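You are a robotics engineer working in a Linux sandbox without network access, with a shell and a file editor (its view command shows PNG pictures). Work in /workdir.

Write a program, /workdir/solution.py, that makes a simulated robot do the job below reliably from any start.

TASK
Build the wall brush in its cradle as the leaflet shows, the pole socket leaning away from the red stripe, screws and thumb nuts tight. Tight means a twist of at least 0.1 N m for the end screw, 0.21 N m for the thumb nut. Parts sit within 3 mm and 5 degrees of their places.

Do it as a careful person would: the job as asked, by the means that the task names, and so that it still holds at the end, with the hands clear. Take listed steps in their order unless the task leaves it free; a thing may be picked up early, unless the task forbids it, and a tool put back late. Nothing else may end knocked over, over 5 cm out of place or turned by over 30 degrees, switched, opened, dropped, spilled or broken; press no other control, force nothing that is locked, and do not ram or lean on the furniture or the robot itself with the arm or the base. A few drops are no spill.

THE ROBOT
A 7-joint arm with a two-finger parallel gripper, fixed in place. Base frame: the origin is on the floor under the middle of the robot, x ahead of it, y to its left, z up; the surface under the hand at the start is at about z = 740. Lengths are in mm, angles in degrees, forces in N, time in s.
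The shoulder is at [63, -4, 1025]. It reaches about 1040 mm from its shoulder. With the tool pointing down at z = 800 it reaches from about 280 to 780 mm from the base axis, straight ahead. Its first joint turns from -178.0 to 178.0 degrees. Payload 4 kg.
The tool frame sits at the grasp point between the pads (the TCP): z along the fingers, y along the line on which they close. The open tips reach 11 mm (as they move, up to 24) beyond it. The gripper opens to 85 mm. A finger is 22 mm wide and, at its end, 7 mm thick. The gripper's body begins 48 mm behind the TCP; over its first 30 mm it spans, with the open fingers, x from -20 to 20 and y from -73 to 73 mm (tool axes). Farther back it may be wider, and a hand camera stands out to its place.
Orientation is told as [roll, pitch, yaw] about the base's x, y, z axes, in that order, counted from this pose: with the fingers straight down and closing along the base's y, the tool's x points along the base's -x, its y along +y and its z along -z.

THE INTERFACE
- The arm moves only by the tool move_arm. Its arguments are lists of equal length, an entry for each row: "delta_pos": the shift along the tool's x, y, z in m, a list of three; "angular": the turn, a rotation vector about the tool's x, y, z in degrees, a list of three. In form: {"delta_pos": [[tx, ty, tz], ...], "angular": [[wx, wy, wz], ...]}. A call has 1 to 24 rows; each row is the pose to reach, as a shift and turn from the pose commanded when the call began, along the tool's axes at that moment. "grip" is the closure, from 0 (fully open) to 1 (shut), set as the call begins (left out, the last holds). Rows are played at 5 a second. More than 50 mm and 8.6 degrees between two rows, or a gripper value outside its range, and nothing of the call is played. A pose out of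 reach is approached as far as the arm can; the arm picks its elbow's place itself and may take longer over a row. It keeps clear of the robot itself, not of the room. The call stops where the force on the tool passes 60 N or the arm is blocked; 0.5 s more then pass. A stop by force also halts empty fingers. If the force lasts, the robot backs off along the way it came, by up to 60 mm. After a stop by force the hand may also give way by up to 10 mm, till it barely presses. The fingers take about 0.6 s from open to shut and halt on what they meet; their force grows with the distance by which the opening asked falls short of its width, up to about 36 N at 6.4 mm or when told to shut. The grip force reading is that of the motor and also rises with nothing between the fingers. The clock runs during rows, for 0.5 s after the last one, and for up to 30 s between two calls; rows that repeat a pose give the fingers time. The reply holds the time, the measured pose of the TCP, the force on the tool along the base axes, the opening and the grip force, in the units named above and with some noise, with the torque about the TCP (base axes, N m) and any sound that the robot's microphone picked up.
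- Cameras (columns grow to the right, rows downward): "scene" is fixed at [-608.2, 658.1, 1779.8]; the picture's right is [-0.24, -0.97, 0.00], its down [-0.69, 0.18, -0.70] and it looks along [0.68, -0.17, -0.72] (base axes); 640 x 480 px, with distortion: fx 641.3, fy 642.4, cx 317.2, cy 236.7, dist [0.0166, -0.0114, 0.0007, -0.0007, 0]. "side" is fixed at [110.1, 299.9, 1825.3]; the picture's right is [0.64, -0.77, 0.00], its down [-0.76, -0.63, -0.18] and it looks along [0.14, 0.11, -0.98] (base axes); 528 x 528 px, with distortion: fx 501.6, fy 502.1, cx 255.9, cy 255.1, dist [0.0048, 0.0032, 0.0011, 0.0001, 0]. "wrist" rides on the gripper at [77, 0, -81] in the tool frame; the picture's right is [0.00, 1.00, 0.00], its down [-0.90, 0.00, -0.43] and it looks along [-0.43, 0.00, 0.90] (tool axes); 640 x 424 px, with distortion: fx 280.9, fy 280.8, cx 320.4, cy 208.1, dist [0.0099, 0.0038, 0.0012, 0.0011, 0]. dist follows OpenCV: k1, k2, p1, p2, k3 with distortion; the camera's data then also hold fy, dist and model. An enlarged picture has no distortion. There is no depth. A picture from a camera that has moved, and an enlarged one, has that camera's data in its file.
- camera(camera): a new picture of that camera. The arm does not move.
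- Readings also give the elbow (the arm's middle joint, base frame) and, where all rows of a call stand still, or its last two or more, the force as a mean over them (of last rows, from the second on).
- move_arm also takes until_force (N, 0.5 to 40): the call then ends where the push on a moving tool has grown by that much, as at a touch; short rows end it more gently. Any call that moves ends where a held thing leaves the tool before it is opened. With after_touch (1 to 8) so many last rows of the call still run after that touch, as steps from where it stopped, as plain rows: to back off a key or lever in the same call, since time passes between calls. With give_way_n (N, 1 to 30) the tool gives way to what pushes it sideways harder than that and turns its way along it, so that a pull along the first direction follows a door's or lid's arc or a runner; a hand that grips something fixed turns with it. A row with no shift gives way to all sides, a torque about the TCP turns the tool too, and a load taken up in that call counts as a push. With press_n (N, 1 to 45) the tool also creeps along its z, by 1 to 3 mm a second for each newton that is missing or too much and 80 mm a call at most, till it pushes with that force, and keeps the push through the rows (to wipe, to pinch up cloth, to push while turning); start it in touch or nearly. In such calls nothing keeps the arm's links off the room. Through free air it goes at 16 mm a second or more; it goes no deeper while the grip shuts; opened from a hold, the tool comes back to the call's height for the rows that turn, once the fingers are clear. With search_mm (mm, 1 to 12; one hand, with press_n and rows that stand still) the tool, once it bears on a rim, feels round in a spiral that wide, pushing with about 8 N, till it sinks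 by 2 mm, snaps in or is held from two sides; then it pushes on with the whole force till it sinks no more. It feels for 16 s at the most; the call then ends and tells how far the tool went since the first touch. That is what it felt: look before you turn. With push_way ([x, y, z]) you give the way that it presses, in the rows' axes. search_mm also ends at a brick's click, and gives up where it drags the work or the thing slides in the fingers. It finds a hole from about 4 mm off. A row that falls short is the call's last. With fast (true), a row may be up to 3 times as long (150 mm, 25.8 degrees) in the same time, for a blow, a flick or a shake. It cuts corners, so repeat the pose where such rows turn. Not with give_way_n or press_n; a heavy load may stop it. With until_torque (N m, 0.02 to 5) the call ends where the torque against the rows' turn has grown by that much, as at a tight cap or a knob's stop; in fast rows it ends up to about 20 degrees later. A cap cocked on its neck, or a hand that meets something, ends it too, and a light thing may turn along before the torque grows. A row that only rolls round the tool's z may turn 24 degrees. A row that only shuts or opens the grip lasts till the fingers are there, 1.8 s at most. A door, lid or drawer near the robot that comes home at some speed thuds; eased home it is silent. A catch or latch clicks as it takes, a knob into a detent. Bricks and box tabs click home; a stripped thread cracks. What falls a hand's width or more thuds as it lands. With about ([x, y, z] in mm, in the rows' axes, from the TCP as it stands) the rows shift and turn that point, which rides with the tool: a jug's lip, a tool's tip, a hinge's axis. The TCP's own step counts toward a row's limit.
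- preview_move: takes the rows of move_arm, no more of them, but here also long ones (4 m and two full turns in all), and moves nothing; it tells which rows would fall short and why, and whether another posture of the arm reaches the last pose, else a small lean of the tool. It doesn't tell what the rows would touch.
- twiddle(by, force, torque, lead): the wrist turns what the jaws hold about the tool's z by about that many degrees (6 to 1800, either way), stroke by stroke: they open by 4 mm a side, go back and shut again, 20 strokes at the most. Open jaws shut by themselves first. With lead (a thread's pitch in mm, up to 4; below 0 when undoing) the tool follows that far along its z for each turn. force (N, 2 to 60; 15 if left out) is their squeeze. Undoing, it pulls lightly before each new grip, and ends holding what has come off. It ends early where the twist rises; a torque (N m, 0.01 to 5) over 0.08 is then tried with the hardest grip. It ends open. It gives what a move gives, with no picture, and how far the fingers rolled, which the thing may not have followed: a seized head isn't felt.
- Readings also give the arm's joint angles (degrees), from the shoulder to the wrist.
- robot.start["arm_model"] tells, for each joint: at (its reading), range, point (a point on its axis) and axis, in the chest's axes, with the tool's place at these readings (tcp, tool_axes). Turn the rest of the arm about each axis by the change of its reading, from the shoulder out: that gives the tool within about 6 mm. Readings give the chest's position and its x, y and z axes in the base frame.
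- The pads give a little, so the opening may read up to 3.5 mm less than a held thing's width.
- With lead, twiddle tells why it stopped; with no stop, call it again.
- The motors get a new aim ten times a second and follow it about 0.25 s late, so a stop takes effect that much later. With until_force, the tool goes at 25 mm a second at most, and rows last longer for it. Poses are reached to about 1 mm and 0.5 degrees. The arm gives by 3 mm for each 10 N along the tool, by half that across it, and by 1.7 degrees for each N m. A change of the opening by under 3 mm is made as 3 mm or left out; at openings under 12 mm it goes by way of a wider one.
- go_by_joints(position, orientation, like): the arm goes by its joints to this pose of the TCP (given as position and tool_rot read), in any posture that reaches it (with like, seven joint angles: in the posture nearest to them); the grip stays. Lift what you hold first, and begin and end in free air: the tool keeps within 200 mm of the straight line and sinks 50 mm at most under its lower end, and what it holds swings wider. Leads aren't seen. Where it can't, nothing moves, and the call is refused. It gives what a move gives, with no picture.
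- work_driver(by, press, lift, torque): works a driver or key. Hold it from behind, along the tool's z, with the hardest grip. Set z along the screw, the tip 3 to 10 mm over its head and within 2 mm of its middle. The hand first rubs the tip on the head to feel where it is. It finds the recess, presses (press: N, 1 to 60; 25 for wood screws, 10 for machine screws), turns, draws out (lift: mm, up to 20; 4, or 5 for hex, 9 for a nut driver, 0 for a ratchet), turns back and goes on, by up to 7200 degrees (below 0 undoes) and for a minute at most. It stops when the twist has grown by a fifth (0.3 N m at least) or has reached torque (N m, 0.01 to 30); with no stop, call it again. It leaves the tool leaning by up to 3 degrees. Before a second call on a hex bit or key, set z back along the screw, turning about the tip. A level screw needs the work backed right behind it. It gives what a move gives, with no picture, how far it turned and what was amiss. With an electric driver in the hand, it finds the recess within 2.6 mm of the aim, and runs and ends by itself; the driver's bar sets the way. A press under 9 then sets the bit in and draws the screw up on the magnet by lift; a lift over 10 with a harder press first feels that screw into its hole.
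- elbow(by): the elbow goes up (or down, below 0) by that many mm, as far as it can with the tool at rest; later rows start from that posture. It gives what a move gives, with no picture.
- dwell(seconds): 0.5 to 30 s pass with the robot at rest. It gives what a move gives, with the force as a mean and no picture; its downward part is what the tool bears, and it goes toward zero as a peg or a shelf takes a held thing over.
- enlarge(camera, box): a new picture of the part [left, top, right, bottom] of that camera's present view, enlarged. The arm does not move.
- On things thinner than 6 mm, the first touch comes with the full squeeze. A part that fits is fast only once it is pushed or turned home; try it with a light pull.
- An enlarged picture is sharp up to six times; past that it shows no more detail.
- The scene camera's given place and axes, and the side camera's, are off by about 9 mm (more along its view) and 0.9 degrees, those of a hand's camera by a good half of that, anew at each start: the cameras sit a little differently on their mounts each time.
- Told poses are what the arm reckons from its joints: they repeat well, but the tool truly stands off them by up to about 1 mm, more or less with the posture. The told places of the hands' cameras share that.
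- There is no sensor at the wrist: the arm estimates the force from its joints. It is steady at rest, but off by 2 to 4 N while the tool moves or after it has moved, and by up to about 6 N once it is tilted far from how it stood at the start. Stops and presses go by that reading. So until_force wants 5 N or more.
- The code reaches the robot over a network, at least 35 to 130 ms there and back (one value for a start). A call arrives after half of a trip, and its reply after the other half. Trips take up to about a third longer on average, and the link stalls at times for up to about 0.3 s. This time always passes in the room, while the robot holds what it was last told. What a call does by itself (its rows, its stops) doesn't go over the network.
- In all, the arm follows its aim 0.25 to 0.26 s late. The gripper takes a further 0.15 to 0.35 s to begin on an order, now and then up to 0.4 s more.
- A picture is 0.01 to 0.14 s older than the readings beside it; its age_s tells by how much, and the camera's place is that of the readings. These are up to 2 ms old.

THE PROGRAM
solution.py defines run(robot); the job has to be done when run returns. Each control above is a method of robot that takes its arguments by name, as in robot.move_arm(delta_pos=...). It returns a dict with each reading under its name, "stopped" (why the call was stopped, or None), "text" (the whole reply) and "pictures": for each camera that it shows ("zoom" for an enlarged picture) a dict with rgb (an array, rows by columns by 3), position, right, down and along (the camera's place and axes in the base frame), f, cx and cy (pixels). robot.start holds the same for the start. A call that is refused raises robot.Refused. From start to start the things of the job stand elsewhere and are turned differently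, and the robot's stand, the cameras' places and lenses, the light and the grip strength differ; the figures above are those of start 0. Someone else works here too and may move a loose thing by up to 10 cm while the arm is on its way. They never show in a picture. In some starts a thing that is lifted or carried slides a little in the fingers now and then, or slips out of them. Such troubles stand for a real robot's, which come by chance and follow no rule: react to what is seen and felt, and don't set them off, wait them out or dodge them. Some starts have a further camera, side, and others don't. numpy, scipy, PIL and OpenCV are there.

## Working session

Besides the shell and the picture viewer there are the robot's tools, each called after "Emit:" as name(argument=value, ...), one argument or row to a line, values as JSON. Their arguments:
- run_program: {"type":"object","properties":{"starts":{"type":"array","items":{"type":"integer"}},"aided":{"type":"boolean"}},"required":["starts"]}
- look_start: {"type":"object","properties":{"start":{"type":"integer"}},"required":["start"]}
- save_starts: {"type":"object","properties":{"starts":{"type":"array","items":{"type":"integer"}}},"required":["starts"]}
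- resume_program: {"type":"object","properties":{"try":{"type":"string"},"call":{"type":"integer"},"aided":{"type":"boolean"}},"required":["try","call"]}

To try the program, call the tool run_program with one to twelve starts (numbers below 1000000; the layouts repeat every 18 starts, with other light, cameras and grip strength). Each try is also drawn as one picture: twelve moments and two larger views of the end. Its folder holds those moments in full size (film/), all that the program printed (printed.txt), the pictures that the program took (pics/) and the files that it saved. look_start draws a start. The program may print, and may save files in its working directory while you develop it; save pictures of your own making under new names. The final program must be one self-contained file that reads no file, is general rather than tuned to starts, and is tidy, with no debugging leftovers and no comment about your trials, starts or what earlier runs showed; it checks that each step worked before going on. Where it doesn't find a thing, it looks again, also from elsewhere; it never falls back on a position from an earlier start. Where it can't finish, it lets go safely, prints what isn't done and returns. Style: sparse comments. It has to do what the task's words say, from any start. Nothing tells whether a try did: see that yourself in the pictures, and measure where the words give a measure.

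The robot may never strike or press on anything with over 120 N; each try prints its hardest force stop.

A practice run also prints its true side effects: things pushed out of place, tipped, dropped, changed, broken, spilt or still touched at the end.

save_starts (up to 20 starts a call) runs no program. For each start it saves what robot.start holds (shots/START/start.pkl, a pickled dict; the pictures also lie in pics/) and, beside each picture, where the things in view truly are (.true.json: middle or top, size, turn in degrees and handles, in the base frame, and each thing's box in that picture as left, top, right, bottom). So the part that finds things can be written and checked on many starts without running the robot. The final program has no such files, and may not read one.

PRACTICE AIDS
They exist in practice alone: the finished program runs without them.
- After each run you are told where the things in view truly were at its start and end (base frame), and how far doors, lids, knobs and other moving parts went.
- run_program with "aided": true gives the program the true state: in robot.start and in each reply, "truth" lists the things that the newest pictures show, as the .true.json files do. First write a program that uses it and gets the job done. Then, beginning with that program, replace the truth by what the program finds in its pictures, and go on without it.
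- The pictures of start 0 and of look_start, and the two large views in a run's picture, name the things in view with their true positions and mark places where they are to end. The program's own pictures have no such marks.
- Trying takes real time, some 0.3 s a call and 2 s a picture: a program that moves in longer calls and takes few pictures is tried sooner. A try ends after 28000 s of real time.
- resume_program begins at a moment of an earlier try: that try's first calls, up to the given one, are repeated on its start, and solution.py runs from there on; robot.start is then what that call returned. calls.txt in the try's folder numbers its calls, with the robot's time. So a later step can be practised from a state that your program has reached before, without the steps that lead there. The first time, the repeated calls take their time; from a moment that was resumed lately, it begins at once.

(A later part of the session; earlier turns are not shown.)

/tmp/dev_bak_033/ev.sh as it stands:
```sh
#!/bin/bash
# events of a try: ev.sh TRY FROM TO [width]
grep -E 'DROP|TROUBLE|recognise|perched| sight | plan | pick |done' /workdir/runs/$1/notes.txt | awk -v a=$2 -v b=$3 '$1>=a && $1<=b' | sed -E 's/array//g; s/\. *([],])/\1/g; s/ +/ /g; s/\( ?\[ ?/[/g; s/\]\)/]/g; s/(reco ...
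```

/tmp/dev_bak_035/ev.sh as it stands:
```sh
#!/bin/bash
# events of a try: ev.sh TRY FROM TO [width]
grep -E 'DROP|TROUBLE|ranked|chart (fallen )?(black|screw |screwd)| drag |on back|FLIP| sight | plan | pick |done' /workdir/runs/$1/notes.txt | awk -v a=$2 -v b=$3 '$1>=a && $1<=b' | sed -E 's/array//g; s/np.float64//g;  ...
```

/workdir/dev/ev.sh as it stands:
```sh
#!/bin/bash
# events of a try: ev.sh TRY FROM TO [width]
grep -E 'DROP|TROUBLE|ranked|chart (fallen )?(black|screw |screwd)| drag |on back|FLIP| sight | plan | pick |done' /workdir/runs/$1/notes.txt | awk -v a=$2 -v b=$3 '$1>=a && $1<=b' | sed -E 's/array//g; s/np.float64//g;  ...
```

```bash
cd /workdir; cat dev/p9_job.py
```

```text
# ---------------------------------------------------------------- the job

BLOCKS = (WHITE, BLACK, YELLOW, BLACK, WHITE)
SCREW_TWIST, NUT_TWIST = 0.24, 0.32
HEAD_LOOSE, HEAD_TIGHT, SCREW_PITCH, RECESS = 9.0, 3.9, 1.0, 3.4
NUT_START, NUT_TRAVEL, NUT_PITCH, STROKE = 30.5, 7.5, 1.25, 75.0


class Job(Handler):
    def __init__(self, robot):
        super().__init__(robot)
        self.tight, self.hand_clear = set(), False

    def built(self, shape, x=0):
        """The part that is built in at this place along the cradle, or None."""
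        return next((thing for thing in self.things if thing.shape is shape and thing.built
                     and abs(apply(inv(self.cradle.pose), thing.place)[0] - x) < 20), None)

    def remeasure(self, thing, around=None):
        """Fits a built part afresh from where the hand is; True if it is in its place."""
        view = self.view_of(thing.shape, thing.pose) if around is None else self.eye.look(around)
        veils = boxes_of(self.others(thing, self.cradle))
        if self.held:
            veils += placed(self.arm.pose @ self.in_hand, self.held.shape.boxes)
        pose, share = fit(thing.shape, thing.pose, [view], (2, 2, 0.05, 0.02, 0.02, 0.6), (4, 2, 1, 0.6), veils)
        note('remeasure', thing.shape.name, share, untwist(inv(thing.pose) @ pose), err(thing.shape, pose), show=(view, thing.shape, pose))  #dev
        found = share > (0.6 if thing.shape is BACK else 0.4) and np.less(gap(pose, thing.pose), (5, 4)).all()
        if found:
            thing.pose = pose
        return found

    def confirm(self, check, thing):
        """Makes the check from here, and if it fails, from two other places."""
        for skip in (0, 12):
            if check(thing):
                return True
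            self.travel(self.vantage(thing.place, 230, skip))
        return check(thing)

    def build_in(self, pose):
        thing = self.release(pose)
        if not self.confirm(self.remeasure, thing):
            raise Trouble(f'the {thing.shape.name} is not seen in its place')
        thing.built = True

    def lay_frame(self):
        place = self.cradle.pose @ shift(z=LEDGE)
        target = self.take(FRAME, turned(FRAME, place))
        self.travel(self.tool_for(shift(z=26) @ target))
        self.check_hold()
        self.seat(target, 12)
        self.build_in(place)

    def set_block(self, shape, x):
        frame, window = self.built(FRAME), shift(x, 0, FRAME.top - 38)
        target = self.take(shape, turned(shape, frame.pose @ window))
        self.travel(self.tool_for(shift(z=62) @ target))
        self.arm.line(self.tool_for(shift(z=50) @ target))
        self.check_hold()
        self.remeasure(frame, surround(apply(frame.pose, [x, 0, FRAME.top]), 80))
        target = alike(shape, frame.pose @ window, target)
        self.arm.settle(self.tool_for(shift(z=42) @ target), 0.9)
        if self.arm.line(self.tool_for(shift(z=19) @ target), step=3, until_force=8) and self.feel_in(target, 6) > 24:
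            raise Trouble('the bristles missed the window')
        self.seat(target, 17, 8)  # the fingers reach below the cap, so it slides the last bit by itself
        self.build_in(target)

    def lay_back(self):
        place = self.built(FRAME).pose @ shift(z=FRAME.top)
        target = self.take(BACK, turned(BACK, place))
        self.travel(self.tool_for(shift(z=30) @ target))
        self.check_hold()
        self.seat(target, 13)
        self.build_in(place)
        self.travel(self.vantage(place[:3, 3], 280))
        self.remeasure(self.built(BACK))

    def find_head(self, head):
        """Measures where a screw's head stands; False if there is none."""
        view = self.eye.look(surround(head.place, 20))
        veils = placed(self.arm.pose @ self.in_hand, self.held.shape.boxes) if self.held else ()
        pose, mark = snug(HEAD, head.pose, view, (3, 3, 0, 0, 0, 0), veils)
        note('head', mark, untwist(inv(head.pose) @ pose), show=(view, HEAD, pose))  #dev
        if mark > 0.5:
            head.pose = pose
        return mark > 0.5

    def find_hole(self, hole):
        """Where the hole shows between the fingers that hold a screw over it."""
        view = self.eye.look(surround(hole[:3, 3], 16))
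        seen, mark = snug(HOLE, hole, view, (3.5, 3.5, 0, 0, 0, 0), placed(view.tool @ self.in_hand, SCREW.boxes))
        note('hole', mark, untwist(inv(hole) @ seen)[:2], 'ahead', (seen - hole)[:3, 3] @ unit(view.tool[:3, 2] * [1, 1, 0]), show=(view, HOLE, seen))  #dev
        return seen if mark > 0.45 else hole

    def stand_screw(self, x):
        hole = self.built(BACK).pose @ shift(x, 0, BACK.top)
        head = hole @ shift(z=HEAD_LOOSE)
        fell_in = self.count(SCREW) < 2 and self.misses(SCREW, hole) and self.confirm(self.find_head, Thing(HEAD, head))
        if not fell_in:
            screw = self.insert_screw(hole)
            if not self.confirm(self.find_head, Thing(HEAD, head)):
                self.sought = screw
                raise Trouble('the screw does not stand in its hole')
            self.things.remove(screw)
        self.things.append(Thing(HEAD, head, built=True))

    def insert_screw(self, hole):
        arm = self.arm
        target = self.take(SCREW, turned(SCREW, hole @ shift(z=-4) @ inv(SCREW_AXIS)))
        self.travel(self.tool_for(shift(z=36) @ target))
        self.check_hold()
        for ahead in (0, -1.7, 1.7, -3.2, 3.2, 0):
            arm.line(self.tool_for(shift(z=15) @ target), step=8)
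            self.check_hold()
            aim = shift(*ahead * np.cross(UP, arm.pose[:3, 1])) @ self.find_hole(hole)
            place = alike(SCREW, aim @ shift(z=-8) @ inv(SCREW_AXIS), target)
            arm.settle(self.tool_for(shift(z=13) @ place), 0.5, (self.in_hand @ SCREW_AXIS)[:3, 3])
            if self.lower(place) < 1.8:
                break
        else:
            if self.feel_in(place, 4) > 1.8:
                raise Trouble('the screw did not go into its hole')
        return self.release(place)

    def poised(self, point):
        """The tool straight down with the bit's tip at the point and the last joint wound back for a stroke."""
        poses = [tool_pose(point, yaw) @ shift(*-self.in_hand[:3, 3]) for yaw in range(0, 360, 10)]
        return poses[np.abs(self.arm.posture(poses)[0][:, 6] - 130).argmin()]

    def turn_screw(self, head):
        """One stroke, in steps that get short near the end; tells if the bit kept its recess and the twist rose."""
        arm, tip, start = self.arm, self.in_hand[:3, 3], self.poised(head.place + 3 * UP)
        home = self.built(BACK).place[2] + BACK.top + HEAD_TIGHT
        arm.settle(start, 0.5, tip)
        arm.line(shift(z=-8) @ start, step=1, until_force=5)
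        turned, firm, seated = 0.0, 0, False
        while firm == 1 or (firm == 0 and turned < (270 if seated else 90)):
            step = 12.0 if firm else 90.0 if head.place[2] > home + 1.6 else 22.5
            arm.roll(step, 8, about=tip.tolist(), press_n=7)
            turned += step
            seated = abs((arm.pose @ self.in_hand)[2, 3] + RECESS - head.place[2]) < 1.6
            note('step', step, (arm.pose @ self.in_hand)[:3, 3] - head.place, head.place[2] - home, arm.force, arm.reply['moment'][2])  #dev
            head.pose[2, 3] = max(head.place[2] - seated * SCREW_PITCH * step / 360, home)
            firm = firm + 1 if seated and arm.reply['moment'][2] > SCREW_TWIST else 0
        arm.line(shift(z=24) @ arm.pose, step=8)
        arm.roll(-turned, 23)
        arm.raise_elbow()
        return seated, firm > 1

    def drive_screw(self, x):
        back, head = self.built(BACK), self.built(HEAD, x)
        if not self.held:
            self.take(DRIVER, turned(DRIVER, shift(z=20) @ head.pose))
        self.travel(self.poised(head.place + 32 * UP))
        seated = False
        for _ in range(16):
            if not seated:
                self.gauge_driver(apply(back.pose, [x - 23 * np.sign(x), 0, BACK.top]))
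            self.arm.line(self.poised(head.place + 18 * UP))
            self.sight_bit()
            if norm(self.in_hand[:2, 3]) > 8:
                raise Trouble('the screwdriver sits askew in the fingers')
            if not self.find_head(head):
                if not self.confirm(self.find_head, head):
                    self.things.remove(head)
                    raise Trouble('the screw is not in its hole')
                self.travel(self.poised(head.place + 18 * UP))
            seated, tight = self.turn_screw(head)
            if tight:
                return self.tight.add(x)
        raise Trouble('the screw did not come tight')

    def driver_stowed(self):
        return any(thing.shape is DRIVER for thing in self.others())

    def stow_driver(self):
        if self.held:
            self.put_away()
        elif self.loose(DRIVER).shape is not DRIVER:
            self.go_for(self.loose(DRIVER), [])

    def set_socket(self):
        back = self.built(BACK)
        self.take(SOCKET, [back.pose @ shift(z=BACK.top)])
        self.travel(self.tool_for(back.pose @ shift(z=BACK.top + 42)))
        self.check_hold()
        self.remeasure(back)
        self.seat(back.pose @ shift(z=BACK.top), 25)
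        self.build_in(back.pose @ shift(z=BACK.top))

    def stroke_start(self, x, sunk=0.0):
        """The tool's pose on a nut, such that a stroke from there clears the socket's tube."""
        nut, spin = self.built(BACK).pose @ shift(x, 0, NUT_START), 55 if x < 0 else 200
        return shift(z=-sunk) @ min((nut @ pinch(28, 6, spin + side, 0) for side in (0, 180)),
                                    key=lambda pose: abs(self.arm.posture(pose @ turn(z=STROKE / 2))[0][0, 6]))

    def stroke(self, start, squeeze=15, torque=NUT_TWIST, by=STROKE):
        """Turns a nut by one stroke and rolls back; returns how far that draws it down and whether the twist rose."""
        arm = self.arm
        reply = arm.call('twiddle', by=by, force=squeeze, torque=torque, lead=NUT_PITCH)
        arm.asked = arm.opening
        arm.line(start, spin=8)
        return reply['fingers rolled'] / 360 * NUT_PITCH, 'twist' in (reply['stopped'] or '')

    def find_nut(self, nut):
        """Measures how high a nut sits on its stud; False if it is not there."""
        view = self.view_of(NUT, nut.pose)
        pose, share = fit(NUT, nut.pose, [view], (0.5, 0.5, 5, 0.02, 0.02, 0))
        note('nut', share, untwist(inv(nut.pose) @ pose), err(NUT, pose), show=(view, NUT, pose))  #dev
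        if share > 0.3:
            nut.pose = shift(z=pose[2, 3] - nut.place[2]) @ nut.pose
        return share > 0.3

    def confirm_nut(self, nut):
        """Lifts the hand off the nut and returns how far the nut is down."""
        self.arm.line(shift(z=30) @ self.arm.pose, step=8)
        if not self.confirm(self.find_nut, nut):
            nut.built, self.sought = False, nut
            raise Trouble('the thumb nut is not on its stud')
        return self.sunk(nut)

    def sunk(self, nut):
        return self.built(BACK).place[2] + NUT_START - nut.place[2]

    def start_nut(self, x):
        back = self.built(BACK)

        def target():
            return shift(*apply(back.pose, [x, 0, NUT_START])) @ turn(z=heading(self.stroke_start(x) @ self.in_hand))

        self.take(NUT, turned(NUT, back.pose @ shift(x, 0, NUT_START)))
        self.travel(self.tool_for(shift(z=32) @ target()))
        self.check_hold()
        self.remeasure(back)
        self.seat(target(), 10)
        nut = self.held
        nut.pose, nut.built, self.held, self.arm.load = target(), True, None, None
        self.stroke(self.arm.pose)
        self.confirm_nut(nut)

    def tighten_nut(self, x):
        arm, nut = self.arm, self.built(NUT, x)
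        sunk, firm = np.clip(self.sunk(nut), 0, NUT_TRAVEL), 0
        if gap(arm.pose, shift(z=30) @ self.stroke_start(x, sunk))[0] > 8:
            arm.grip(44)
            self.travel(shift(z=30) @ self.stroke_start(x, sunk))
        arm.line(shift(z=22) @ self.stroke_start(x, sunk))
        if arm.line(self.stroke_start(x, sunk), step=4, until_force=9):
            raise Trouble('the fingers met something at the thumb nut')
        for _ in range(44):
            drawn, rose = self.stroke(self.stroke_start(x, sunk), 15 if sunk < NUT_TRAVEL - 0.5 else 45)
            sunk, firm = min(sunk + drawn, NUT_TRAVEL), firm + 1 if rose else 0
            if firm == 2:
                self.stroke(self.stroke_start(x, sunk), 45, NUT_TWIST + 0.15, 30)
                break
        nut.pose = shift(z=self.sunk(nut) - sunk) @ nut.pose
        if self.confirm_nut(nut) < NUT_TRAVEL / 2 or firm < 2:
            raise Trouble('the thumb nut is not tight on the socket')
        self.tight.add(x)

    def stand_back(self):
        self.travel(self.vantage(self.built(BACK).place, 330))
        self.hand_clear = True

    def steps_left(self):
        """The steps that are not done, in their order, each as its name, its method and the method's arguments."""
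        steps = [(self.cradle, 'finding the cradle', self.get_bearings),
                 (self.built(FRAME), 'the frame', self.lay_frame)]
        steps += [(self.built(shape, x), f'the {shape.name} at {x} mm', self.set_block, shape, x)
                  for shape, x in zip(BLOCKS, WINDOWS)]
        steps += [(self.built(BACK), 'the back', self.lay_back)]
        steps += [(self.built(HEAD, x), f'the screw at {x} mm', self.stand_screw, x) for x in SCREW_HOLES]
        steps += [(x in self.tight, f'tightening the screw at {x} mm', self.drive_screw, x) for x in SCREW_HOLES]
        steps += [(self.driver_stowed(), 'putting the screwdriver back', self.stow_driver),
                  (self.built(SOCKET), 'the socket', self.set_socket)]
        for x in STUDS:
            steps += [(self.built(NUT, x), f'the thumb nut at {x} mm', self.start_nut, x),
                      (x in self.tight, f'tightening the thumb nut at {x} mm', self.tighten_nut, x)]
        steps += [(self.hand_clear, 'taking the hand away', self.stand_back)]
        return [step for done, *step in steps if not done]

    def free_hand(self):
        """Recovers from a step that went wrong; as a last resort it lowers what it holds and lets go."""
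        for _ in range(4):
            try:
                return self.recover()
            except Exception as trouble:
                print(f'recovering: {trouble}')
                note('TROUBLE recovering', trouble, '' if isinstance(trouble, Trouble) else traceback.format_exc())  #dev
        if self.held:
            with contextlib.suppress(Trouble):
                self.arm.line(shift(z=self.level - self.arm.pose[2, 3]) @ self.arm.pose, step=5, until_force=8)
                self.release(self.arm.pose @ self.in_hand)

    def build(self):
        tries = collections.Counter()
        while self.steps_left():
            name, method, *arguments = self.steps_left()[0]
            tries[name] += 1
            if tries[name] > 6:
                return
            try:
                method(*arguments)
                stepped(self, name)  #dev
            except Exception as trouble:
                print(f'{name}: {trouble}')
                note('TROUBLE', name, trouble, '' if isinstance(trouble, Trouble) else traceback.format_exc())  #dev
                self.free_hand()
                stepped(self, 'recovery')  #dev


def run(robot):
    job = Job(robot)
    job.build()
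    left = [step[0] for step in job.steps_left()]
    print('Not done: ' + '; '.join(left) if left else 'The brush is built.')
```

```bash
cd /workdir; for s in 110 113 121 124; do echo "== $s"; grep -E "twiddle" runs/036_start$s/notes.txt | sed -E 's/\| (gripper_force|joint angles|elbow|chest position|chest axes|clock|contact_force): [^|]*//g' | cut -c1-600; done; grep twiddle runs/036_start113/moves.txt | tail -8 | cut -c1-200; ls runs/036_start113 | head -5; ls runs/036_start113 | grep -v -E "^(fit|ck)_"
```

```text
== 110
628 twiddle {'by': 75.0, 'force': 45, 'torque': 0.32, 'lead': 1.25} clock: 1292.4 | position: [431.3, 439.6, 845.4] | tool_rot: [0.0, 0.2, 178.2] | mean force: [0.26, -1.67, -0.24] | moment: [0.29, -0.06, 0.06] | gripper_width: 41.2 | fingers rolled: 2.0 | strokes: 2 | stopped: the twist at the wrist rose to the torque asked for
630 twiddle {'by': 75.0, 'force': 45, 'torque': 0.32, 'lead': 1.25} clock: 1306.4 | position: [430.4, 439.7, 844.2] | tool_rot: [0.0, 0.1, 177.5] | mean force: [-0.58, -1.25, 0.1] | moment: [0.11, -0.27, 0.06] | gripper_width: 42.4 | fingers rolled: 2.0 | strokes: 2 | stopped: the twist at the wrist rose to the torque asked for
717 twiddle {'by': 75.0, 'force': 45, 'torque': 0.32, 'lead': 1.25} clock: 1669.3 | position: [505.6, 363.0, 845.6] | tool_rot: [0.0, -0.1, -31.7] | mean force: [-0.26, -1.55, -0.32] | moment: [0.31, -0.29, -0.1] | gripper_width: 41.2 | fingers rolled: 2.0 | strokes: 2 | stopped: the twist at the wrist rose to the torque asked for
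719 twiddle {'by': 75.0, 'force': 45, 'torque': 0.32, 'lead': 1.25} clock: 1682.6 | position: [506.0, 362.2, 845.5] | tool_rot: [0.1, 0.0, -33.0] | mean force: [-0.05, -1.0, -0.63] | moment: [0.22, -0.17, 0.04] | gripper_width: 41.2 | fingers rolled: 2.0 | strokes: 2 | stopped: the twist at the wrist rose to the torque asked for
== 113
671 twiddle {'by': 75.0, 'force': 45, 'torque': 0.32, 'lead': 1.25} clock: 1388.4 | position: [431.1, 509.5, 844.8] | tool_rot: [-0.1, -0.2, 159.6] | mean force: [-1.02, -1.67, 0.72] | moment: [0.19, -0.1, 0.21] | gripper_width: 42.4 | fingers rolled: 22.0 | strokes: 2 | stopped: the twist at the wrist rose to the torque asked for
673 twiddle {'by': 75.0, 'force': 45, 'torque': 0.32, 'lead': 1.25} clock: 1402.1 | position: [430.5, 509.9, 845.0] | tool_rot: [0.1, -0.2, -174.2] | mean force: [-0.67, -0.31, 0.35] | moment: [0.01, -0.1, 0.04] | gripper_width: 41.2 | fingers rolled: 2.0 | strokes: 2 | stopped: the twist at the wrist rose to the torque asked for
760 twiddle {'by': 75.0, 'force': 45, 'torque': 0.32, 'lead': 1.25} clock: 1759.6 | position: [505.3, 433.4, 844.4] | tool_rot: [-0.1, -0.2, -36.3] | mean force: [-0.02, 0.18, -0.03] | moment: [0.02, -0.03, 0.11] | gripper_width: 41.2 | fingers rolled: 2.0 | strokes: 2 | stopped: the twist at the wrist rose to the torque asked for
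762 twiddle {'by': 75.0, 'force': 45, 'torque': 0.32, 'lead': 1.25} clock: 1773.6 | position: [505.5, 433.3, 844.9] | tool_rot: [0.0, -0.1, -41.2] | mean force: [-0.42, -2.02, -0.2] | moment: [0.28, -0.13, 0.17] | gripper_width: 42.4 | fingers rolled: 11.0 | strokes: 2 | stopped: the twist at the wrist rose to the torque asked for
== 121
638 twiddle {'by': 75.0, 'force': 45, 'torque': 0.32, 'lead': 1.25} clock: 1327.9 | position: [431.8, 366.9, 845.3] | tool_rot: [0.1, -0.3, 178.9] | mean force: [-1.12, -0.77, -1.27] | moment: [0.15, -0.22, 0.12] | gripper_width: 41.6 | fingers rolled: 2.0 | strokes: 2 | stopped: the twist at the wrist rose to the torque asked for
642 twiddle {'by': 75.0, 'force': 45, 'torque': 0.32, 'lead': 1.25} clock: 1353.2 | position: [431.3, 366.8, 844.7] | tool_rot: [0.0, -0.4, 175.5] | mean force: [0.07, -0.62, -1.07] | moment: [0.04, -0.04, 0.07] | gripper_width: 41.6 | fingers rolled: 11.0 | strokes: 2 | stopped: the twist at the wrist rose to the torque asked for
644 twiddle {'by': 75.0, 'force': 45, 'torque': 0.32, 'lead': 1.25} clock: 1366.8 | position: [431.8, 366.7, 844.5] | tool_rot: [0.0, -0.1, 176.1] | mean force: [0.33, -0.46, -2.12] | moment: [-0.06, 0.01, 0.13] | gripper_width: 41.6 | fingers rolled: 11.0 | strokes: 2 | stopped: the twist at the wrist rose to the torque asked for
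744 twiddle {'by': 75.0, 'force': 45, 'torque': 0.32, 'lead': 1.25} clock: 1754.8 | position: [507.1, 290.3, 845.7] | tool_rot: [0.1, 0.0, -35.5] | mean force: [0.85, 0.07, -1.37] | moment: [0.04, 0.25, -0.03] | gripper_width: 41.6 | fingers rolled: 2.0 | strokes: 2 | stopped: the twist at the wrist rose to the torque asked for
746 twiddle {'by': 75.0, 'force': 45, 'torque': 0.32, 'lead': 1.25} clock: 1768.7 | position: [507.2, 290.3, 845.5] | tool_rot: [0.1, -0.1, -36.6] | mean force: [0.83, 1.05, -1.01] | moment: [-0.14, 0.1, 0.07] | gripper_width: 41.6 | fingers rolled: 2.0 | strokes: 2 | stopped: the twist at the wrist rose to the torque asked for
== 124
656 twiddle {'by': 75.0, 'force': 45, 'torque': 0.32, 'lead': 1.25} clock: 1325.7 | position: [291.0, 508.2, 844.6] | tool_rot: [-0.1, 0.0, -22.0] | mean force: [-1.0, 1.96, -1.61] | moment: [-0.27, -0.11, -0.19] | gripper_width: 42.4 | fingers rolled: 22.0 | strokes: 2 | stopped: the twist at the wrist rose to the torque asked for
658 twiddle {'by': 75.0, 'force': 45, 'torque': 0.32, 'lead': 1.25} clock: 1340.4 | position: [290.9, 508.1, 844.9] | tool_rot: [0.0, -0.1, 3.5] | mean force: [0.07, 2.45, -0.14] | moment: [-0.47, 0.09, -0.08] | gripper_width: 41.2 | fingers rolled: 2.0 | strokes: 2 | stopped: the twist at the wrist rose to the torque asked for
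745 twiddle {'by': 75.0, 'force': 45, 'torque': 0.32, 'lead': 1.25} clock: 1699.6 | position: [366.2, 431.2, 844.9] | tool_rot: [-0.1, 0.1, -43.5] | mean force: [-0.01, 1.54, -0.44] | moment: [-0.15, 0.0, -0.11] | gripper_width: 41.2 | fingers rolled: 11.0 | strokes: 2 | stopped: the twist at the wrist rose to the torque asked for
747 twiddle {'by': 75.0, 'force': 45, 'torque': 0.32, 'lead': 1.25} clock: 1714.8 | position: [366.4, 431.0, 844.9] | tool_rot: [0.0, 0.2, -46.5] | mean force: [-1.79, 2.12, -1.1] | moment: [-0.31, -0.16, -0.09] | gripper_width: 42.4 | fingers rolled: 17.0 | strokes: 2 | stopped: the twist at the wrist rose to the torque asked for
750 twiddle 0 [0] [0] -> [506.4, 432.6, 846.2] [0.0, 0.0, -100.7] F[0.0, 0.1, 0.3] M[0.08, 0.04, 0.13] w42.0 q[38.3, 53.3, -13.0, 60.8, 11.3, 67.0, 28.7] 
752 twiddle 0 [0] [0] -> [506.6, 433.1, 845.7] [-0.1, 0.1, -100.7] F[-0.2, -0.7, -0.4] M[0.22, -0.04, 0.12] w41.2 q[38.2, 53.4, -13.1, 60.8, 11.3, 66.9, 28.7] 
754 twiddle 0 [0] [0] -> [506.5, 432.9, 845.3] [0.0, -0.2, -100.5] F[-0.1, -0.7, -0.6] M[0.14, -0.11, 0.08] w42.0 q[38.4, 53.5, -13.0, 60.5, 11.5, 67.3, 28.8] 
756 twiddle 0 [0] [0] -> [506.5, 433.0, 845.4] [0.0, 0.0, -100.7] F[-0.5, 0.6, 0.0] M[-0.16, -0.09, 0.1] w41.2 q[38.3, 53.4, -13.1, 60.7, 11.3, 67.0, 28.7] 
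758 twiddle 0 [0] [0] -> [506.0, 433.1, 845.7] [0.0, 0.1, -100.3] F[-0.7, 0.0, 0.3] M[-0.04, -0.13, 0.16] w42.0 q[38.3, 53.3, -13.2, 60.9, 11.4, 66.8, 28.9] 
760 twiddle 0 [0] [0] -> [505.3, 433.4, 844.4] [-0.1, -0.2, -36.3] F[-0.3, 0.1, 0.1] M[0.02, -0.03, 0.11] w41.2 q[32.7, 55.7, -27.3, 60.4, 24.1, 69.1, 85.6] the twist at the wrist rose to the torque a
762 twiddle 0 [0] [0] -> [505.5, 433.3, 844.9] [0.0, -0.1, -41.2] F[-0.5, -1.8, -0.2] M[0.28, -0.13, 0.17] w42.4 q[33.0, 55.4, -26.3, 60.5, 23.1, 68.8, 81.4] the twist at the wrist rose to the torque 
764 twiddle 0 [0] [0] -> [506.5, 433.4, 844.9] [-0.1, 0.1, -55.6] F[-0.4, -0.9, -0.4] M[0.12, -0.12, 0.11] w42.0 q[34.1, 55.0, -23.2, 60.2, 20.2, 68.4, 68.8] 
calls.txt
ck_0033_1.pkl
ck_0056_2.pkl
ck_0078_3.pkl
ck_0117_4.pkl
calls.txt
film
film.png
moves.txt
notes.txt
pics
printed.txt
solution.py
```

```bash
cd /workdir; cat dev/p8_hand.py
```

```text
# ---------------------------------------------------------------- grasps

Grasp = collections.namedtuple('Grasp', 'pose width cost final spare', defaults=[16])


def pinch(width, floor, spin, lean, x=0.0, roll=0.0):
    """The tool's pose in a part's frame, with the lowest corner of the fingers at the height of floor."""
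    rise = np.abs(np.sin(np.radians([lean, roll]))) @ [11, width / 2 + 7.5]
    tips = shift(x, 0, floor + rise) @ turn(z=spin) @ turn(x=roll) @ turn(y=lean) @ TOOL_DOWN
    return tips @ shift(z=-fingertip(width))


@functools.lru_cache(None)
def grasps(shape):
    """Ways to hold a part; those that are not final only serve to fetch it nearer."""
    def tilted(lean):
        return abs(lean) * (1 if lean > 0 else 1.6)

    if isinstance(shape, Fallen):
        return list(righting_pinches(shape))
    if shape in (FRAME, BACK):
        return [Grasp(pinch(50, 1 if roll else 2, spin, lean, x, roll), 50,
                      tilted(lean) + abs(x) / 3 + 4 * abs(roll), not roll)
                for spin in (0, 180) for lean in range(-24, 33, 4) for x in (0, -12, 12, -24, 24, -40, 40)
                for roll in (0, -3, 3, -6, 6, -9, 9) if (shape is FRAME or abs(x) < 30) and not (roll and x % 24)]
    if shape is SOCKET:
        return [Grasp(TUBE @ shift(z=66) @ turn(z=spin) @ turn(y=lean) @ TOOL_DOWN, 30,
                      0.3 * abs(wrap(spin - 90, 180)) + 0.3 * tilted(lean)
                      + 0.5 * slope(TUBE @ turn(z=spin) @ turn(y=lean)), True)
                for spin in range(0, 360, 15) for lean in range(-45, 46, 5)]
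    if shape is NUT:
        return [Grasp(pinch(28, 6, spin, lean), 28, tilted(lean), lean == 0)
                for spin in range(0, 360, 15) for lean in (0, 6, 12, 18, 26, 34, -8, -16)]
    if shape is SCREW:
        return [screw_pinch(spin, lean, offset) for spin in range(0, 360, 90) for lean in range(-36, 37, 4)
                for offset in (0, -8.5, 8.5) if offset * lean <= 70]
    if shape is UPRIGHT:
        return [Grasp(pinch(11, 16, spin, lean), 11, tilted(lean), True)
                for spin in range(0, 360, 15) for lean in range(-14, 29, 7)]
    if shape is DRIVER:
        return [Grasp(shift(z=154) @ turn(z=spin) @ TOOL_DOWN, 28, 0, True) for spin in range(0, 360, 60)]
    return [Grasp(pinch(width, floor, spin, lean), width, tilted(lean) + 4 * (floor - 33),
                  width < 40 and -16 <= lean <= 28)
            for spin, width in ((0, 36), (90, 46), (180, 36), (270, 46))
            for lean in range(-28, 41, 4) for floor in (33, 39.5)]


def screw_pinch(spin, lean, offset):
    """By the head, or else end to end; the more the pads lean, the nearer their low corner takes it."""
    width, along = (26, 13) if spin % 180 else (11, 22.7)
    pose, point = pinch(width, 0.6, spin, lean), apply(SCREW_AXIS, [0, 0, along])
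    corner = offset or -np.sign(lean) * max(11 - 3 / max(abs(np.sin(np.radians(lean))), 0.1), 0)
    level = pose[:3, 0] * [1, 1, 0]
    pose = shift(*level * (apply(inv(pose), point)[0] - corner) / (level @ level)) @ pose
    final = spin == 180 and -32 <= lean <= -8 and not offset
    return Grasp(pose, width, abs(lean + 20) if final else abs(lean) + 25 * (width > 11) + 2 * abs(offset), final)


def righting_pinches(shape):
    """Pinches on a fallen part; with the final ones the hand clears the table after the part is turned up, too."""
    def at(spot, spin, lean, width):
        return shift(*spot) @ turn(z=spin) @ turn(y=lean) @ TOOL_DOWN @ shift(z=6 - fingertip(width))

    def clear(pose, width):
        return apply(pose, finger_points(width))[:, 2].min() > 0.4 and apply(pose, BODY_POINTS)[:, 2].min() > 9

    for spin, lean in itertools.product((90, 270), range(-64, 65, 4)):
        pose = at(shape.spot, spin, lean, shape.width)
        after = slope(shape.righted @ pose @ TOOL_DOWN)
        final = after < 66 and clear(shape.righted @ pose, shape.width)
        if clear(pose, shape.width):
            yield Grasp(pose, shape.width, max(abs(lean), after * final) / 2 + 8 * (lean < 0), final)
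    for (spot, spin, width), side, lean in itertools.product(shape.handles, (0, 180), range(-24, 41, 8)):
        if clear(pose := at(spot, spin + side, lean, width), width):
            yield Grasp(pose, width, 20 + abs(lean) / 2, False)


def turned(shape, pose):
    """The poses of a part that are as good as this one."""
    if shape is SCREW:
        return [pose @ SCREW_AXIS @ turn(z=angle) @ inv(SCREW_AXIS) for angle in range(0, 360, 10)]
    return [pose @ turn(z=angle) for angle in range(0, 360, shape.period or 15)]


def alike(shape, pose, like):
    return min(turned(shape, pose), key=lambda other: gap(other, like)[1])


def drawn_back(shape, tool):
    """The tool's pose with the fingers clear of the part."""
    return tool @ shift(z=-{SOCKET: 58, DRIVER: 66}.get(shape, 42))


# ---------------------------------------------------------------- taking and putting

class Handler(Bench):
    """Takes things up and puts them down."""

    def room(self, poses, opening, boxes):
        """The fingers' clearance, or that of the body of the hand less a margin."""
        return min(self.arm.clearance(poses, finger_points(opening), boxes).min(),
                   self.arm.clearance(poses, BODY_POINTS, boxes).min() - 5)

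    def pickings(self, thing, pose, choices):
        """Those grasps that the arm can make on the thing at this pose, each with a cost."""
        arm, boxes = self.arm, placed(shift(z=-3 * (thing.shape is SCREW)), self.obstacles(thing, sunk=10))
        tools = np.array([[pose @ grasp.pose, drawn_back(thing.shape, pose @ grasp.pose)] for grasp in choices])
        slack = arm.slack(tools).reshape(-1, 2).min(1)
        out = []
        for i in sorted(np.flatnonzero(slack > 2), key=lambda i: choices[i].cost)[:260]:
            approach = [tools[i, 0], tools[i, 0] @ shift(z=-20), tools[i, 1]]
            for spare in (16, 8, 4):
                room = self.room(approach, choices[i].width + spare, boxes)
                if room > 1:
                    cost = choices[i].cost + 3 * max(8 - room, 0) + max(10 - slack[i], 0) + 2 * (16 - spare)
                    out.append((cost, choices[i]._replace(spare=spare)))
                if not 2 - spare / 2 < room <= 1:
                    break
            if len(out) >= 70:
                break
        return out

    def choose(self, pickings, targets, boxes, limit=160):
        """The best grasp and target, as (cost, grasp, target), or None."""
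        pairs = [(cost, grasp, target) for cost, grasp in pickings for target in targets]
        if not pairs:
            return None
        tools = np.array([target @ grasp.pose for _, grasp, target in pairs])
        slack = np.minimum(self.arm.slack(tools), self.arm.slack(shift(z=45) @ tools))
        costs = np.array([pair[0] for pair in pairs]) + 0.7 * np.maximum(20 - slack, 0)
        best = None
        for i in [i for i in np.argsort(costs) if slack[i] > 3][:limit]:
            if best and costs[i] > best[0]:
                break
            _, grasp, target = pairs[i]
            room = self.room([tools[i], shift(z=45) @ tools[i]], round(grasp.width) + 12, boxes)
            cost = costs[i] + 2 * max(14 - room, 0)
            if room > 2 and (not best or cost < best[0]):
                best = cost, grasp, target
        return best

    def free_places(self, thing, shape):
        """Lists of poses in which the thing, as this shape, can be left within easy reach, the best first."""
        if shape is DRIVER:
            hole = self.loose(TOOL_BLOCK).pose @ DRIVER_HOLE
            yield from ([hole], turned(DRIVER, hole))
            return
        points = Plan(self.cradle.pose, (460, 260), 20).points(0).reshape(-1, 3)
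        boxes, cloud, small = boxes_of(self.others(thing)), skin(shape.boxes, 12), min(shape.radius, 30)
        room = np.min([distance(points + UP * z, boxes) for z in (5, 45, 90)] + [inset(self.outline, points)], 0)
        cost = (np.maximum(small + 50 - room, 0) * 4 + np.abs(norm((points - self.arm.shoulder)[:, :2]) - 560)
                + 0.25 * norm(points - thing.place))
        tried = [np.zeros(3)]
        for point in points[[i for i in np.argsort(cost) if room[i] > small + 12]]:
            poses = [shift(*point) @ turn(z=yaw) for yaw in range(0, 360, 20)] * bool(norm(tried - point).min() > 25)
            poses = [pose for pose in poses if distance(apply(pose, cloud), boxes).min() > 12
                     and inset(self.outline, apply(pose, cloud)).min() > 0]
            if poses:
                tried.append(point)
                yield poses

    def plan(self, thing, targets):
        """A grasp, where to go with it, and whether that is a target or first a place on the table; or None."""
        shape, choices = thing.shape, grasps(thing.shape)
        finals = sorted((grasp for grasp in choices if grasp.final), key=lambda grasp: grasp.cost)
        if isinstance(shape, Fallen):
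            stands = itertools.islice(self.free_places(thing, shape.following), 5)
            targets = [place @ shape.righted for places in stands for place in places]
            beyond = self.obstacles(thing, sunk=16)
        else:
            targets = [target @ inv(shape.rest) for target in targets]
            beneath = [other for other in self.things if other.built and other.shape is not SOCKET]
            beyond = self.obstacles(thing, *([] if shape.kind in (SCREW, DRIVER) else beneath))
        direct = self.choose(self.pickings(thing, thing.pose, finals), targets, beyond)
        note('plan', shape.name, direct and (round(direct[0]), direct[1].spare, untwist(direct[1].pose @ TOOL_DOWN)))  #dev
        pickings = [] if shape is DRIVER or (direct and direct[0] < 60) else self.pickings(thing, thing.pose, choices)
        for places in itertools.islice(self.free_places(thing, shape), 0 if not pickings else 4 if direct else 20):
            options = []
            for place in places:
                first = self.choose(pickings, [place], self.obstacles(thing, sunk=16), 12)
                then = first and self.choose(self.pickings(thing, place, finals[:30]), targets, beyond)
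                if then and (not direct or then[0] < direct[0] - 20):
                    options.append((first[0] + 2 * then[0], first[1], place))
            if options:
                return min(options, key=lambda option: option[0])[1:] + (False,)
        return direct and (direct[1], direct[2], True)

    def take(self, kind, targets):
        """Grips a loose part so that it can go to one of the targets, and returns that target."""
        for _ in range(12):
            target = self.go_for(self.loose(kind), targets)
            if self.held:
                return target
        raise Trouble(f'the {kind.name} could not be taken')

    def go_for(self, thing, targets):
        """Takes the thing, or else does what must come first: finds it anew, fetches it nearer or sets it up."""
        shape, planned, self.sought = thing.shape, thing.pose, thing
        plan = self.plan(thing, targets)
        if not plan:
            raise Trouble(f'the {shape.name} cannot be reached')
        grasp, target, direct = plan
        if abs(self.arm.asked - grasp.width - grasp.spare) > 1:
            self.arm.grip(grasp.width + grasp.spare)
        self.travel(drawn_back(shape, planned @ grasp.pose))
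        if not self.sight(thing) and not thing.found_again:
            self.search(thing)
        elif np.less(gap(planned, thing.pose), (6, 12)).all():
            self.pick(thing, grasp)
            if shape is UPRIGHT:
                thing.shape, self.in_hand, target = SCREW, self.in_hand @ shape.rest, target @ shape.rest
            self.check_hold(fresh=True)
            if not direct:
                self.set_down(target)
            elif isinstance(shape, Fallen):
                thing.shape, self.in_hand = shape.following, self.in_hand @ inv(shape.righted)
                self.set_down(target @ inv(shape.righted))
        return target

    def pick(self, thing, grasp):
        arm, goal = self.arm, thing.pose @ grasp.pose
        arm.line(drawn_back(thing.shape, goal) @ shift(z=8))
        if arm.line(goal, step=4, until_force=9):
            raise Trouble(f'the fingers met something at the {thing.shape.name}')
        if gap(arm.pose, goal)[0] > 0.7:
            arm.settle(goal, 0.5)
        arm.grip(0)
        note('pick', thing.shape.name, arm.opening, arm.reply['gripper_force'], arm.force, untwist(inv(goal) @ arm.pose))  #dev
        if not -min(4.5, grasp.width / 5) < arm.opening - grasp.width < (4 if thing.shape.kind is DRIVER else 2):
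            arm.grip(grasp.width + grasp.spare)
            raise Trouble(f'the fingers did not close on the {thing.shape.name}')
        askew = untwist(inv(goal) @ arm.pose) * [1, 0, 1, 0, 1, 0]
        self.held, self.in_hand, arm.load = thing, inv(grasp.pose @ twist(askew)), arm.opening
        rise = 82 if thing.shape is DRIVER else 44 if thing.place[2] > self.level + 5 else 14
        arm.line(arm.within_reach(shift(z=rise) @ arm.pose), step=6)

    def tool_for(self, pose):
        return pose @ inv(self.in_hand)

    def check_hold(self, fresh=False):
        """Measures how the part sits in the fingers."""
        shape = self.held.shape
        if shape is not DRIVER and not isinstance(shape, Fallen):
            pose, mark = self.held_screw() if shape is SCREW else self.held_face(fresh)
            if mark < 0.3:
                raise Trouble(f'the {shape.name} is not seen in the fingers')
            self.in_hand = pose

    def held_face(self, fresh):
        """A fresh hold may be off to the side; later the part may have slid down or been pushed askew."""
        shape = self.held.shape
        view = self.view_of(shape, self.arm.pose @ self.in_hand, 8)
        spread = (1.5, 1.5, 0.5, 0.5, 0.5, 1) if fresh else (0.15, 0.15, 3, 0.3, 0.3, 1)
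        pose, share = best_of(fit(shape, self.in_hand @ shift(z=-slid), [view], spread, held=True)
                              for slid in ([0] if fresh else [0, 4, 8]))
        loose, better = fit(shape, self.in_hand, [view], (5, 5, 5, 8, 8, 8), (9, 7, 4, 2, 1, 0.6), held=True)
        note('hold', shape.name, share, untwist(inv(self.in_hand) @ pose), better, untwist(inv(self.in_hand) @ loose), err(shape, self.arm.pose @ pose), show=(view, shape, view.tool @ pose))  #dev
        return (loose, better) if better > share + 0.2 else (pose, share)

    def held_screw(self):
        view = self.eye.look(surround((self.arm.pose @ self.in_hand)[:3, 3], 25))
        pose, mark = snug(SCREW, view.tool @ self.in_hand, view, (1.5, 1.2, 0.5, 0, 1.5, 5))
        note('outline', mark, untwist(inv(view.tool @ self.in_hand) @ pose), err(SCREW, pose), show=(view, SCREW, pose))  #dev
        return inv(view.tool) @ pose, mark

    def gauge_driver(self, spot):
        """Touches a flat spot with the bit to learn how far it reaches."""
        arm = self.arm
        touching = shift(*spot - (arm.pose @ self.in_hand)[:3, 3]) @ arm.pose
        arm.line(shift(z=32) @ touching)
        if not arm.line(shift(z=-14) @ touching, step=1.5, until_force=7):
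            raise Trouble('the bit touched nothing')
        self.in_hand = self.in_hand @ shift(z=spot[2] - (arm.pose @ self.in_hand)[2, 3])
        arm.line(shift(z=24) @ arm.pose)
        self.sight_bit()

    def sight_bit(self):
        """Measures how the screwdriver leans in the fingers."""
        for reach in (2.5, 14):
            view = self.eye.look(surround((self.arm.pose @ self.in_hand)[:3, 3], 18 + reach))
            bit, mark = snug(BIT, view.tool @ self.in_hand, view, (reach, reach, 0, 0, 0, 12))
            note('bit', mark, untwist(inv(view.tool @ self.in_hand) @ bit), 'tip', (inv(view.tool) @ bit)[:3, 3], err(DRIVER, bit), show=(view, BIT, bit))  #dev
            if mark > 0.42:
                x, y = (inv(view.tool @ self.in_hand) @ bit)[:2, 3]
                lean = np.degrees(np.array([y, -x]) / norm(self.in_hand[:3, 3]))
                self.in_hand = self.in_hand @ shift(x, y) @ turn(*lean)
                return

    def lower(self, target, force=8.0):
        """Sinks the part straight onto the target till it bears; returns how far it stays above."""
        arm, goal = self.arm, self.tool_for(target)
        height = arm.pose[2, 3] - goal[2, 3]
        steps = np.r_[np.arange(height - 3, 3, -3), np.arange(min(3, height - 0.5), -4, -0.8)]
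        arm.play([shift(z=z) @ goal for z in steps], until_force=force)
        note('lower', self.held.shape.name, str(arm.reply['stopped'])[:30], arm.force, untwist(inv(target) @ arm.pose @ self.in_hand))  #dev
        return arm.pose[2, 3] - goal[2, 3]

    def feel_in(self, target, reach, press=10.0):
        """Feels round for the opening with the part bearing on its rim; returns how far it stays above."""
        arm = self.arm
        arm.play([arm.pose], rest=1, press_n=press, search_mm=reach, push_way=(-arm.pose[2, :3]).tolist())
        note('feel', arm.reply['text'].replace('\n', ' | ')[:60], arm.reply['stopped'], arm.reply['text'][-300:].replace('\n', ' | '), arm.force, untwist(inv(target) @ arm.pose @ self.in_hand))  #dev
        return arm.pose[2, 3] - self.tool_for(target)[2, 3]

    def seat(self, target, height, within=1.8):
        """Brings the part home from this height above its place."""
        for reach in (3, 5):
            self.arm.settle(self.tool_for(shift(z=height) @ target))
            if self.lower(target) < within or self.feel_in(target, reach) < within:
                return
            self.arm.line(self.tool_for(shift(z=height + 6) @ target), step=8)
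            self.check_hold()
        raise Trouble(f'the {self.held.shape.name} did not go home')

    def release(self, pose):
        arm, thing = self.arm, self.held
        thing.pose, thing.found_again, self.held, self.sought = pose, False, None, None
        arm.grip(arm.opening + 12)
        arm.line(arm.within_reach(drawn_back(thing.shape, arm.pose)), step=10)
        return thing

    def set_down(self, place):
        """Puts the screwdriver into its block, or a part on the bare table."""
        if self.held.shape is DRIVER:
            return self.sheathe(place)
        self.travel(self.arm.within_reach(self.tool_for(shift(z=22) @ place)))
        self.check_hold()
        self.arm.line(self.tool_for(shift(z=9) @ place))
        self.lower(place)
        return self.release(place)

    def sheathe(self, place):
        block = self.loose(TOOL_BLOCK)
        self.travel(self.tool_for(shift(z=96) @ place))
        spin = heading(inv(block.pose) @ place)
        if not self.sight(block):
            self.search(block)
            raise Trouble('the tool block has moved')
        self.gauge_driver(apply(block.pose, [20, 0, TOOL_BLOCK.top]))
        place = block.pose @ DRIVER_HOLE @ turn(z=spin)
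        self.seat(place, 70, 6)
        driver = self.release(place)
        if not self.sight(driver):
            self.sought = driver
            raise Trouble('the screwdriver does not stand in its block')
        return driver

    def put_away(self):
        thing = self.held
        picking = [(0, Grasp(inv(self.in_hand), self.arm.opening, 0, False))]
        for places in self.free_places(thing, thing.shape):
            choice = self.choose(picking, places, self.obstacles(thing, sunk=16))
            if choice:
                return self.set_down(choice[2])
        raise Trouble(f'there is no room to put the {thing.shape.name} down')

    def recover(self):
        """Frees the hand after a step that went wrong, and looks again at the part that it was after."""
        arm, thing, self.sought = self.arm, self.held or self.sought, None
        if self.held and arm.load is None:
            self.held, thing.pose = None, shift(*(arm.pose @ self.in_hand)[:2, 3], self.level)
            arm.grip(40)
        else:
            arm.line(arm.within_reach(shift(z=45) @ arm.pose if self.held else arm.pose @ shift(z=-45)), step=8)
        if arm.bumped and self.cradle:
            arm.bumped = False
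            self.chart_anew('the way is barred')
        if self.held:
            self.put_away()
        elif thing in self.things and not thing.built:
            self.search(thing)
```

```bash
cd /workdir; echo 90; dev/ev.sh 036_start90 300 400 170 | head -30; echo 93; dev/ev.sh 036_start93 190 450 170 | head -70; echo 96;  dev/ev.sh 036_start96 400 510 170 | head -30
```

```text
90
302 pick screw 10.40
317 == done the screw at 136 mm 560.50 69
317 plan screwdriver (0
323 sight tool block 0.87 [true [-0.3 -0.3 0] y0 t0]
328 pick screwdriver 26.80
331 DROP screwdriver [353.9 -69.4 108] [530.7 172.1 848]
331 TROUBLE tightening the screw at 136 mm it slipped from the fingers 
334 on_table [(0.61,0,[622,160,740],0),(0.41,0,[634,153,740],0) true [-1.4 0.5 -1.5] y-0 t87]
336 on_table [(0.59,0,[624,158,740],0) true [-4.3 1.5 -1.9] y0 t87]
336 == done recovery 595.50 71
336 plan f. screwdriver None
336 TROUBLE tightening the screw at 136 mm the f. screwdriver cannot be reached 
339 on_table [(0.68,0,[622,161,740],0),(0.27,0,[645,144,740],0) true [-1.2 0.3 -1.8] y-0 t87]
341 on_table [(0.59,0,[624,158,740],0) true [-4.5 1.6 -1.8] y-0 t87]
341 == done recovery 604.10 73
341 plan f. screwdriver None
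341 TROUBLE tightening the screw at 136 mm the f. screwdriver cannot be reached 
344 on_table [(0.66,0,[622,160,740],0),(0.28,0,[645,144,740],0) true [-1.8 0.5 -1.9] y0 t87]
346 on_table [(0.65,0,[624,158,740],1) true [-3.6 2.1 -1.2] y0 t87]
346 == done recovery 612.60 75
346 plan f. screwdriver None
346 TROUBLE tightening the screw at 136 mm the f. screwdriver cannot be reached 
349 on_table [(0.59,0,[622,161,740],0),(0.28,0,[645,144,740],0) true [-1.7 0.3 -1.9] y-0 t87]
351 on_table [(0.49,0,[624,158,740],0) true [-4.4 1.8 -1.6] y0 t87]
353 on_table [(0.54,0,[622,160,740],0) true [-1.5 0.8 -1.7] y-0 t87]
353 == done recovery 623.10 77
353 plan f. screwdriver None
353 TROUBLE tightening the screw at 136 mm the f. screwdriver cannot be reached 
356 on_table [(0.49,0,[622,160,740],0),(0.28,0,[645,143,740],0) true [-1.7 0.6 -1.9] y0 t87]
358 on_table [(0.5,0,[624,158,740],1) true [-3.5 2.2 -1.4] y-0 t87]
93
197 == done the back 338.60 36
197 plan screw (23
202 sight screw 0.86 [true [ 0.9 -0.1 -1.3] y-180 t82]
205 pick screw 10.90
209 DROP screw [218.2 38.3 130.2] [651. 271.7 870.2]
209 TROUBLE the screw at -136 mm it slipped from the fingers 
212 on_table [(0.64,1,[693,207,740],0),(0.27,0,[683,218,740],0) true [ 0.3 0.7 -1.3] y82 t82]
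215 on_table [(0.7,1,[693,209,740],0),(-0.21,0,[685,214,740],0) true [ 0.1 -1.2 -1.3] y83 t82]
215 == done recovery 372.50 42
215 plan screw (21
221 sight screw 0.88 [true [ 0.6 -0. -1.3] y83 t82]
224 pick screw 10.90
244 == done the screw at -136 mm 425.40 46
276 chart screw block 1 [0.9,0.52,0.51,0.29] [true [ 1.4 -0.3 0] y-0 t0]
276 chart screw 1 [(0.38),(0.36),(0.23),(0.22),(0.21)] [true [ 1.7 1.5 -1.3] y-116 t82]
276 plan screw (35
280 sight screw 0.40 [true [ 3.5 4.7 -1.3] y-121 t82]
282 on_table [(0.55,1,[435,305,740],0),(0.41,1,[421,142,740],0) true [ 0.9 0.2 -1.3] y-119 t82]
284 on_table [(0.64,1,[435,306,740],0),(-0.1,0,[442,314,740],0) true [ 1.3 -0.7 -1.3] y-119 t82]
284 plan screw (22
286 sight screw 0.87 [true [ 0.4 0.3 -1.3] y-117 t82]
289 pick screw 10.40
296 DROP screw [132.3 2.4 111.5] [564.9 307.1 851.5]
296 TROUBLE the screw at 136 mm it slipped from the fingers 
299 on_table [(0.31,1,[411,157,740],0),(-0.07,0,[467,212,740],0) true [147.8 148.1 74.7] y145 t0]
301 on_table [(-0.13,0,[445,172,740],0) true [115.1 133.2 66.7] y-57 t0]
307 on_table [(-0.22,0,[686,319,740],0),(-0.43,0,[421,314,740],0) true [-125.9 -13.6 66.7] y-57 t0]
307 == done recovery 523.60 74
308 == done the screw at 136 mm 523.60 75
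308 plan socket (41
311 sight socket 1.00 [true [0.2 0.7 0.3] y-0 t0]
314 pick socket 28.00
318 DROP socket [307.6 216.1 136.7] [840. 334.2 876.7]
318 TROUBLE the socket it slipped from the fingers 
321 on_table [(0.97,0,[826,354,740],0),(0.52,0,[838,370,740],0) true [1.5 0.1 0.3] y0 t0]
325 on_table [(0.98,0,[826,353,740],0),(0.52,0,[814,337,740],0) true [1.2 0.7 0.3] y0 t0]
325 == done recovery 555.10 83
325 plan socket (40
328 sight socket 1.00 [true [1. 1. 0.3] y0 t0]
331 pick socket 28.00
344 == done the socket 593.10 85
344 plan thumb nut (0
348 sight thumb nut 0.00 [true [61.6 42.9 0.5] y-0 t0]
350 on_table [(0.91,0,[779,369,740],0),(0.56,2,[780,369,740],1) true [1.3 1. 0.5] y0 t0]
354 on_table [(0.94,0,[779,369,740],0),(0.53,2,[780,369,740],0) true [0.9 0.9 0.5] y0 t0]
354 plan thumb nut (0
357 sight thumb nut 1.00 [true [0.9 0.8 0.5] y-0 t0]
361 pick thumb nut 27.20
365 DROP thumb nut [ 272.6 -105.1 189.5] [588. 131.9 929.5]
365 TROUBLE the thumb nut at -54 mm it slipped from the fingers 
368 on_table [(0.71,0,[488,188,740],0),(0.64,2,[487,188,740],0) true [-0.3 0.2 -0.5] y-0 t180]
374 on_table [(0.68,2,[487,188,740],0),(0.54,0,[488,189,740],0) true [ 0.6 0. -0.7] y-0 t180]
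374 on_things [(0.72,0,[487,188,736],1),(0.64,0,[487,188,736],1) true [0.6 0.2 3.9] y-0 t180]
374 == done recovery 639.10 100
374 plan thumb nut (19
379 sight thumb nut 0.65 [true [ 0.7 -0.1 4] y0 t180]
382 pick thumb nut 27.20
398 == done the thumb nut at -54 mm 692.10 101
398 plan thumb nut None
402 sight thumb nut 1.00 [true [1. 1.3 0.5] y-0 t0]
405 pick thumb nut 27.50
409 DROP thumb nut [239.8 197.3 95] [778.8 368.8 835]
409 TROUBLE the thumb nut at 54 mm it slipped from the fingers 
412 on_table [(0.82,2,[816,346,740],0),(0.79,0,[815,346,740],0) true [ 0.4 0.3 -0.5] y0 t180]
416 on_table [(0.77,2,[816,345,741],0),(0.75,0,[814,345,740],0) true [ 0.5 0.9 -1] y-0 t180]
416 == done recovery 723.00 108
416 plan f. thumb nut None
416 TROUBLE the thumb nut at 54 mm the f. thumb nut cannot be reached 
419 on_table [(0.75,2,[816,345,740],0),(0.72,0,[815,345,740],0) true [-0.3 0.5 -0.5] y-0 t180]
423 on_table [(0.78,2,[816,345,740],0),(0.72,0,[814,345,740],0) true [ 0.4 0.7 -0.5] y-0 t180]
96
402 DROP thumb nut [ -45.7 -186.8 144.5] [199.8 335.1 884.5]
402 TROUBLE the thumb nut at -54 mm it slipped from the fingers 
405 on_table [(0.92,0,[195,333,740],0),(0.64,2,[195,332,740],0) true [0.3 0.4 0.5] y-0 t0]
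409 on_table [(0.99,0,[195,333,740],0),(0.52,2,[194,332,740],0) true [0.1 0.4 0.5] y-0 t0]
409 == done recovery 701.80 101
409 plan thumb nut (0
413 sight thumb nut 0.88 [true [-0.3 -0.2 0.5] y0 t0]
416 pick thumb nut 27.50
431 == done the thumb nut at -54 mm 746.70 102
431 plan thumb nut (0
438 sight thumb nut 0.98 [true [-0.8 0.6 0.5] y-0 t0]
441 pick thumb nut 28.10
446 DROP thumb nut [100.9 -28.3 114.5] [415.5 343.7 854.5]
446 TROUBLE the thumb nut at 54 mm it slipped from the fingers 
450 on_table [(0.55,1,[343,324,740],1),(0.39,2,[347,321,740],0) true [3.4 1.4 0] y-0 t90]
454 on_table [(0.72,1,[348,324,740],0),(0.4,0,[350,325,740],0) true [-0.5 0.7 -0.4] y0 t90]
454 on_things [(0.46,1,[347,325,741],2),(0.46,1,[348,323,741],4) true [-0.5 0.7 -0.5] y0 t90]
454 == done recovery 779.30 107
454 plan f. thumb nut None
454 TROUBLE the thumb nut at 54 mm the f. thumb nut cannot be reached 
457 on_table [(0.66,1,[348,325,740],1),(0.43,1,[281,202,740],0) true [-0.7 0.3 0.1] y0 t90]
462 on_table [(0.76,1,[348,324,740],0),(0.43,2,[349,324,740],1) true [-0.5 0.9 -0] y0 t90]
462 == done recovery 793.00 109
462 plan f. thumb nut None
462 TROUBLE the thumb nut at 54 mm the f. thumb nut cannot be reached 
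465 on_table [(0.67,1,[348,325,740],1),(0.44,2,[347,327,740],0) true [-0.5 0.3 0.1] y-0 t90]
469 on_table [(0.76,1,[348,324,740],0),(0.42,2,[349,324,740],1) true [-0.6 1. -0.2] y-0 t90]
469 == done recovery 802.70 111
469 plan f. thumb nut None
469 TROUBLE the thumb nut at 54 mm the f. thumb nut cannot be reached 
```

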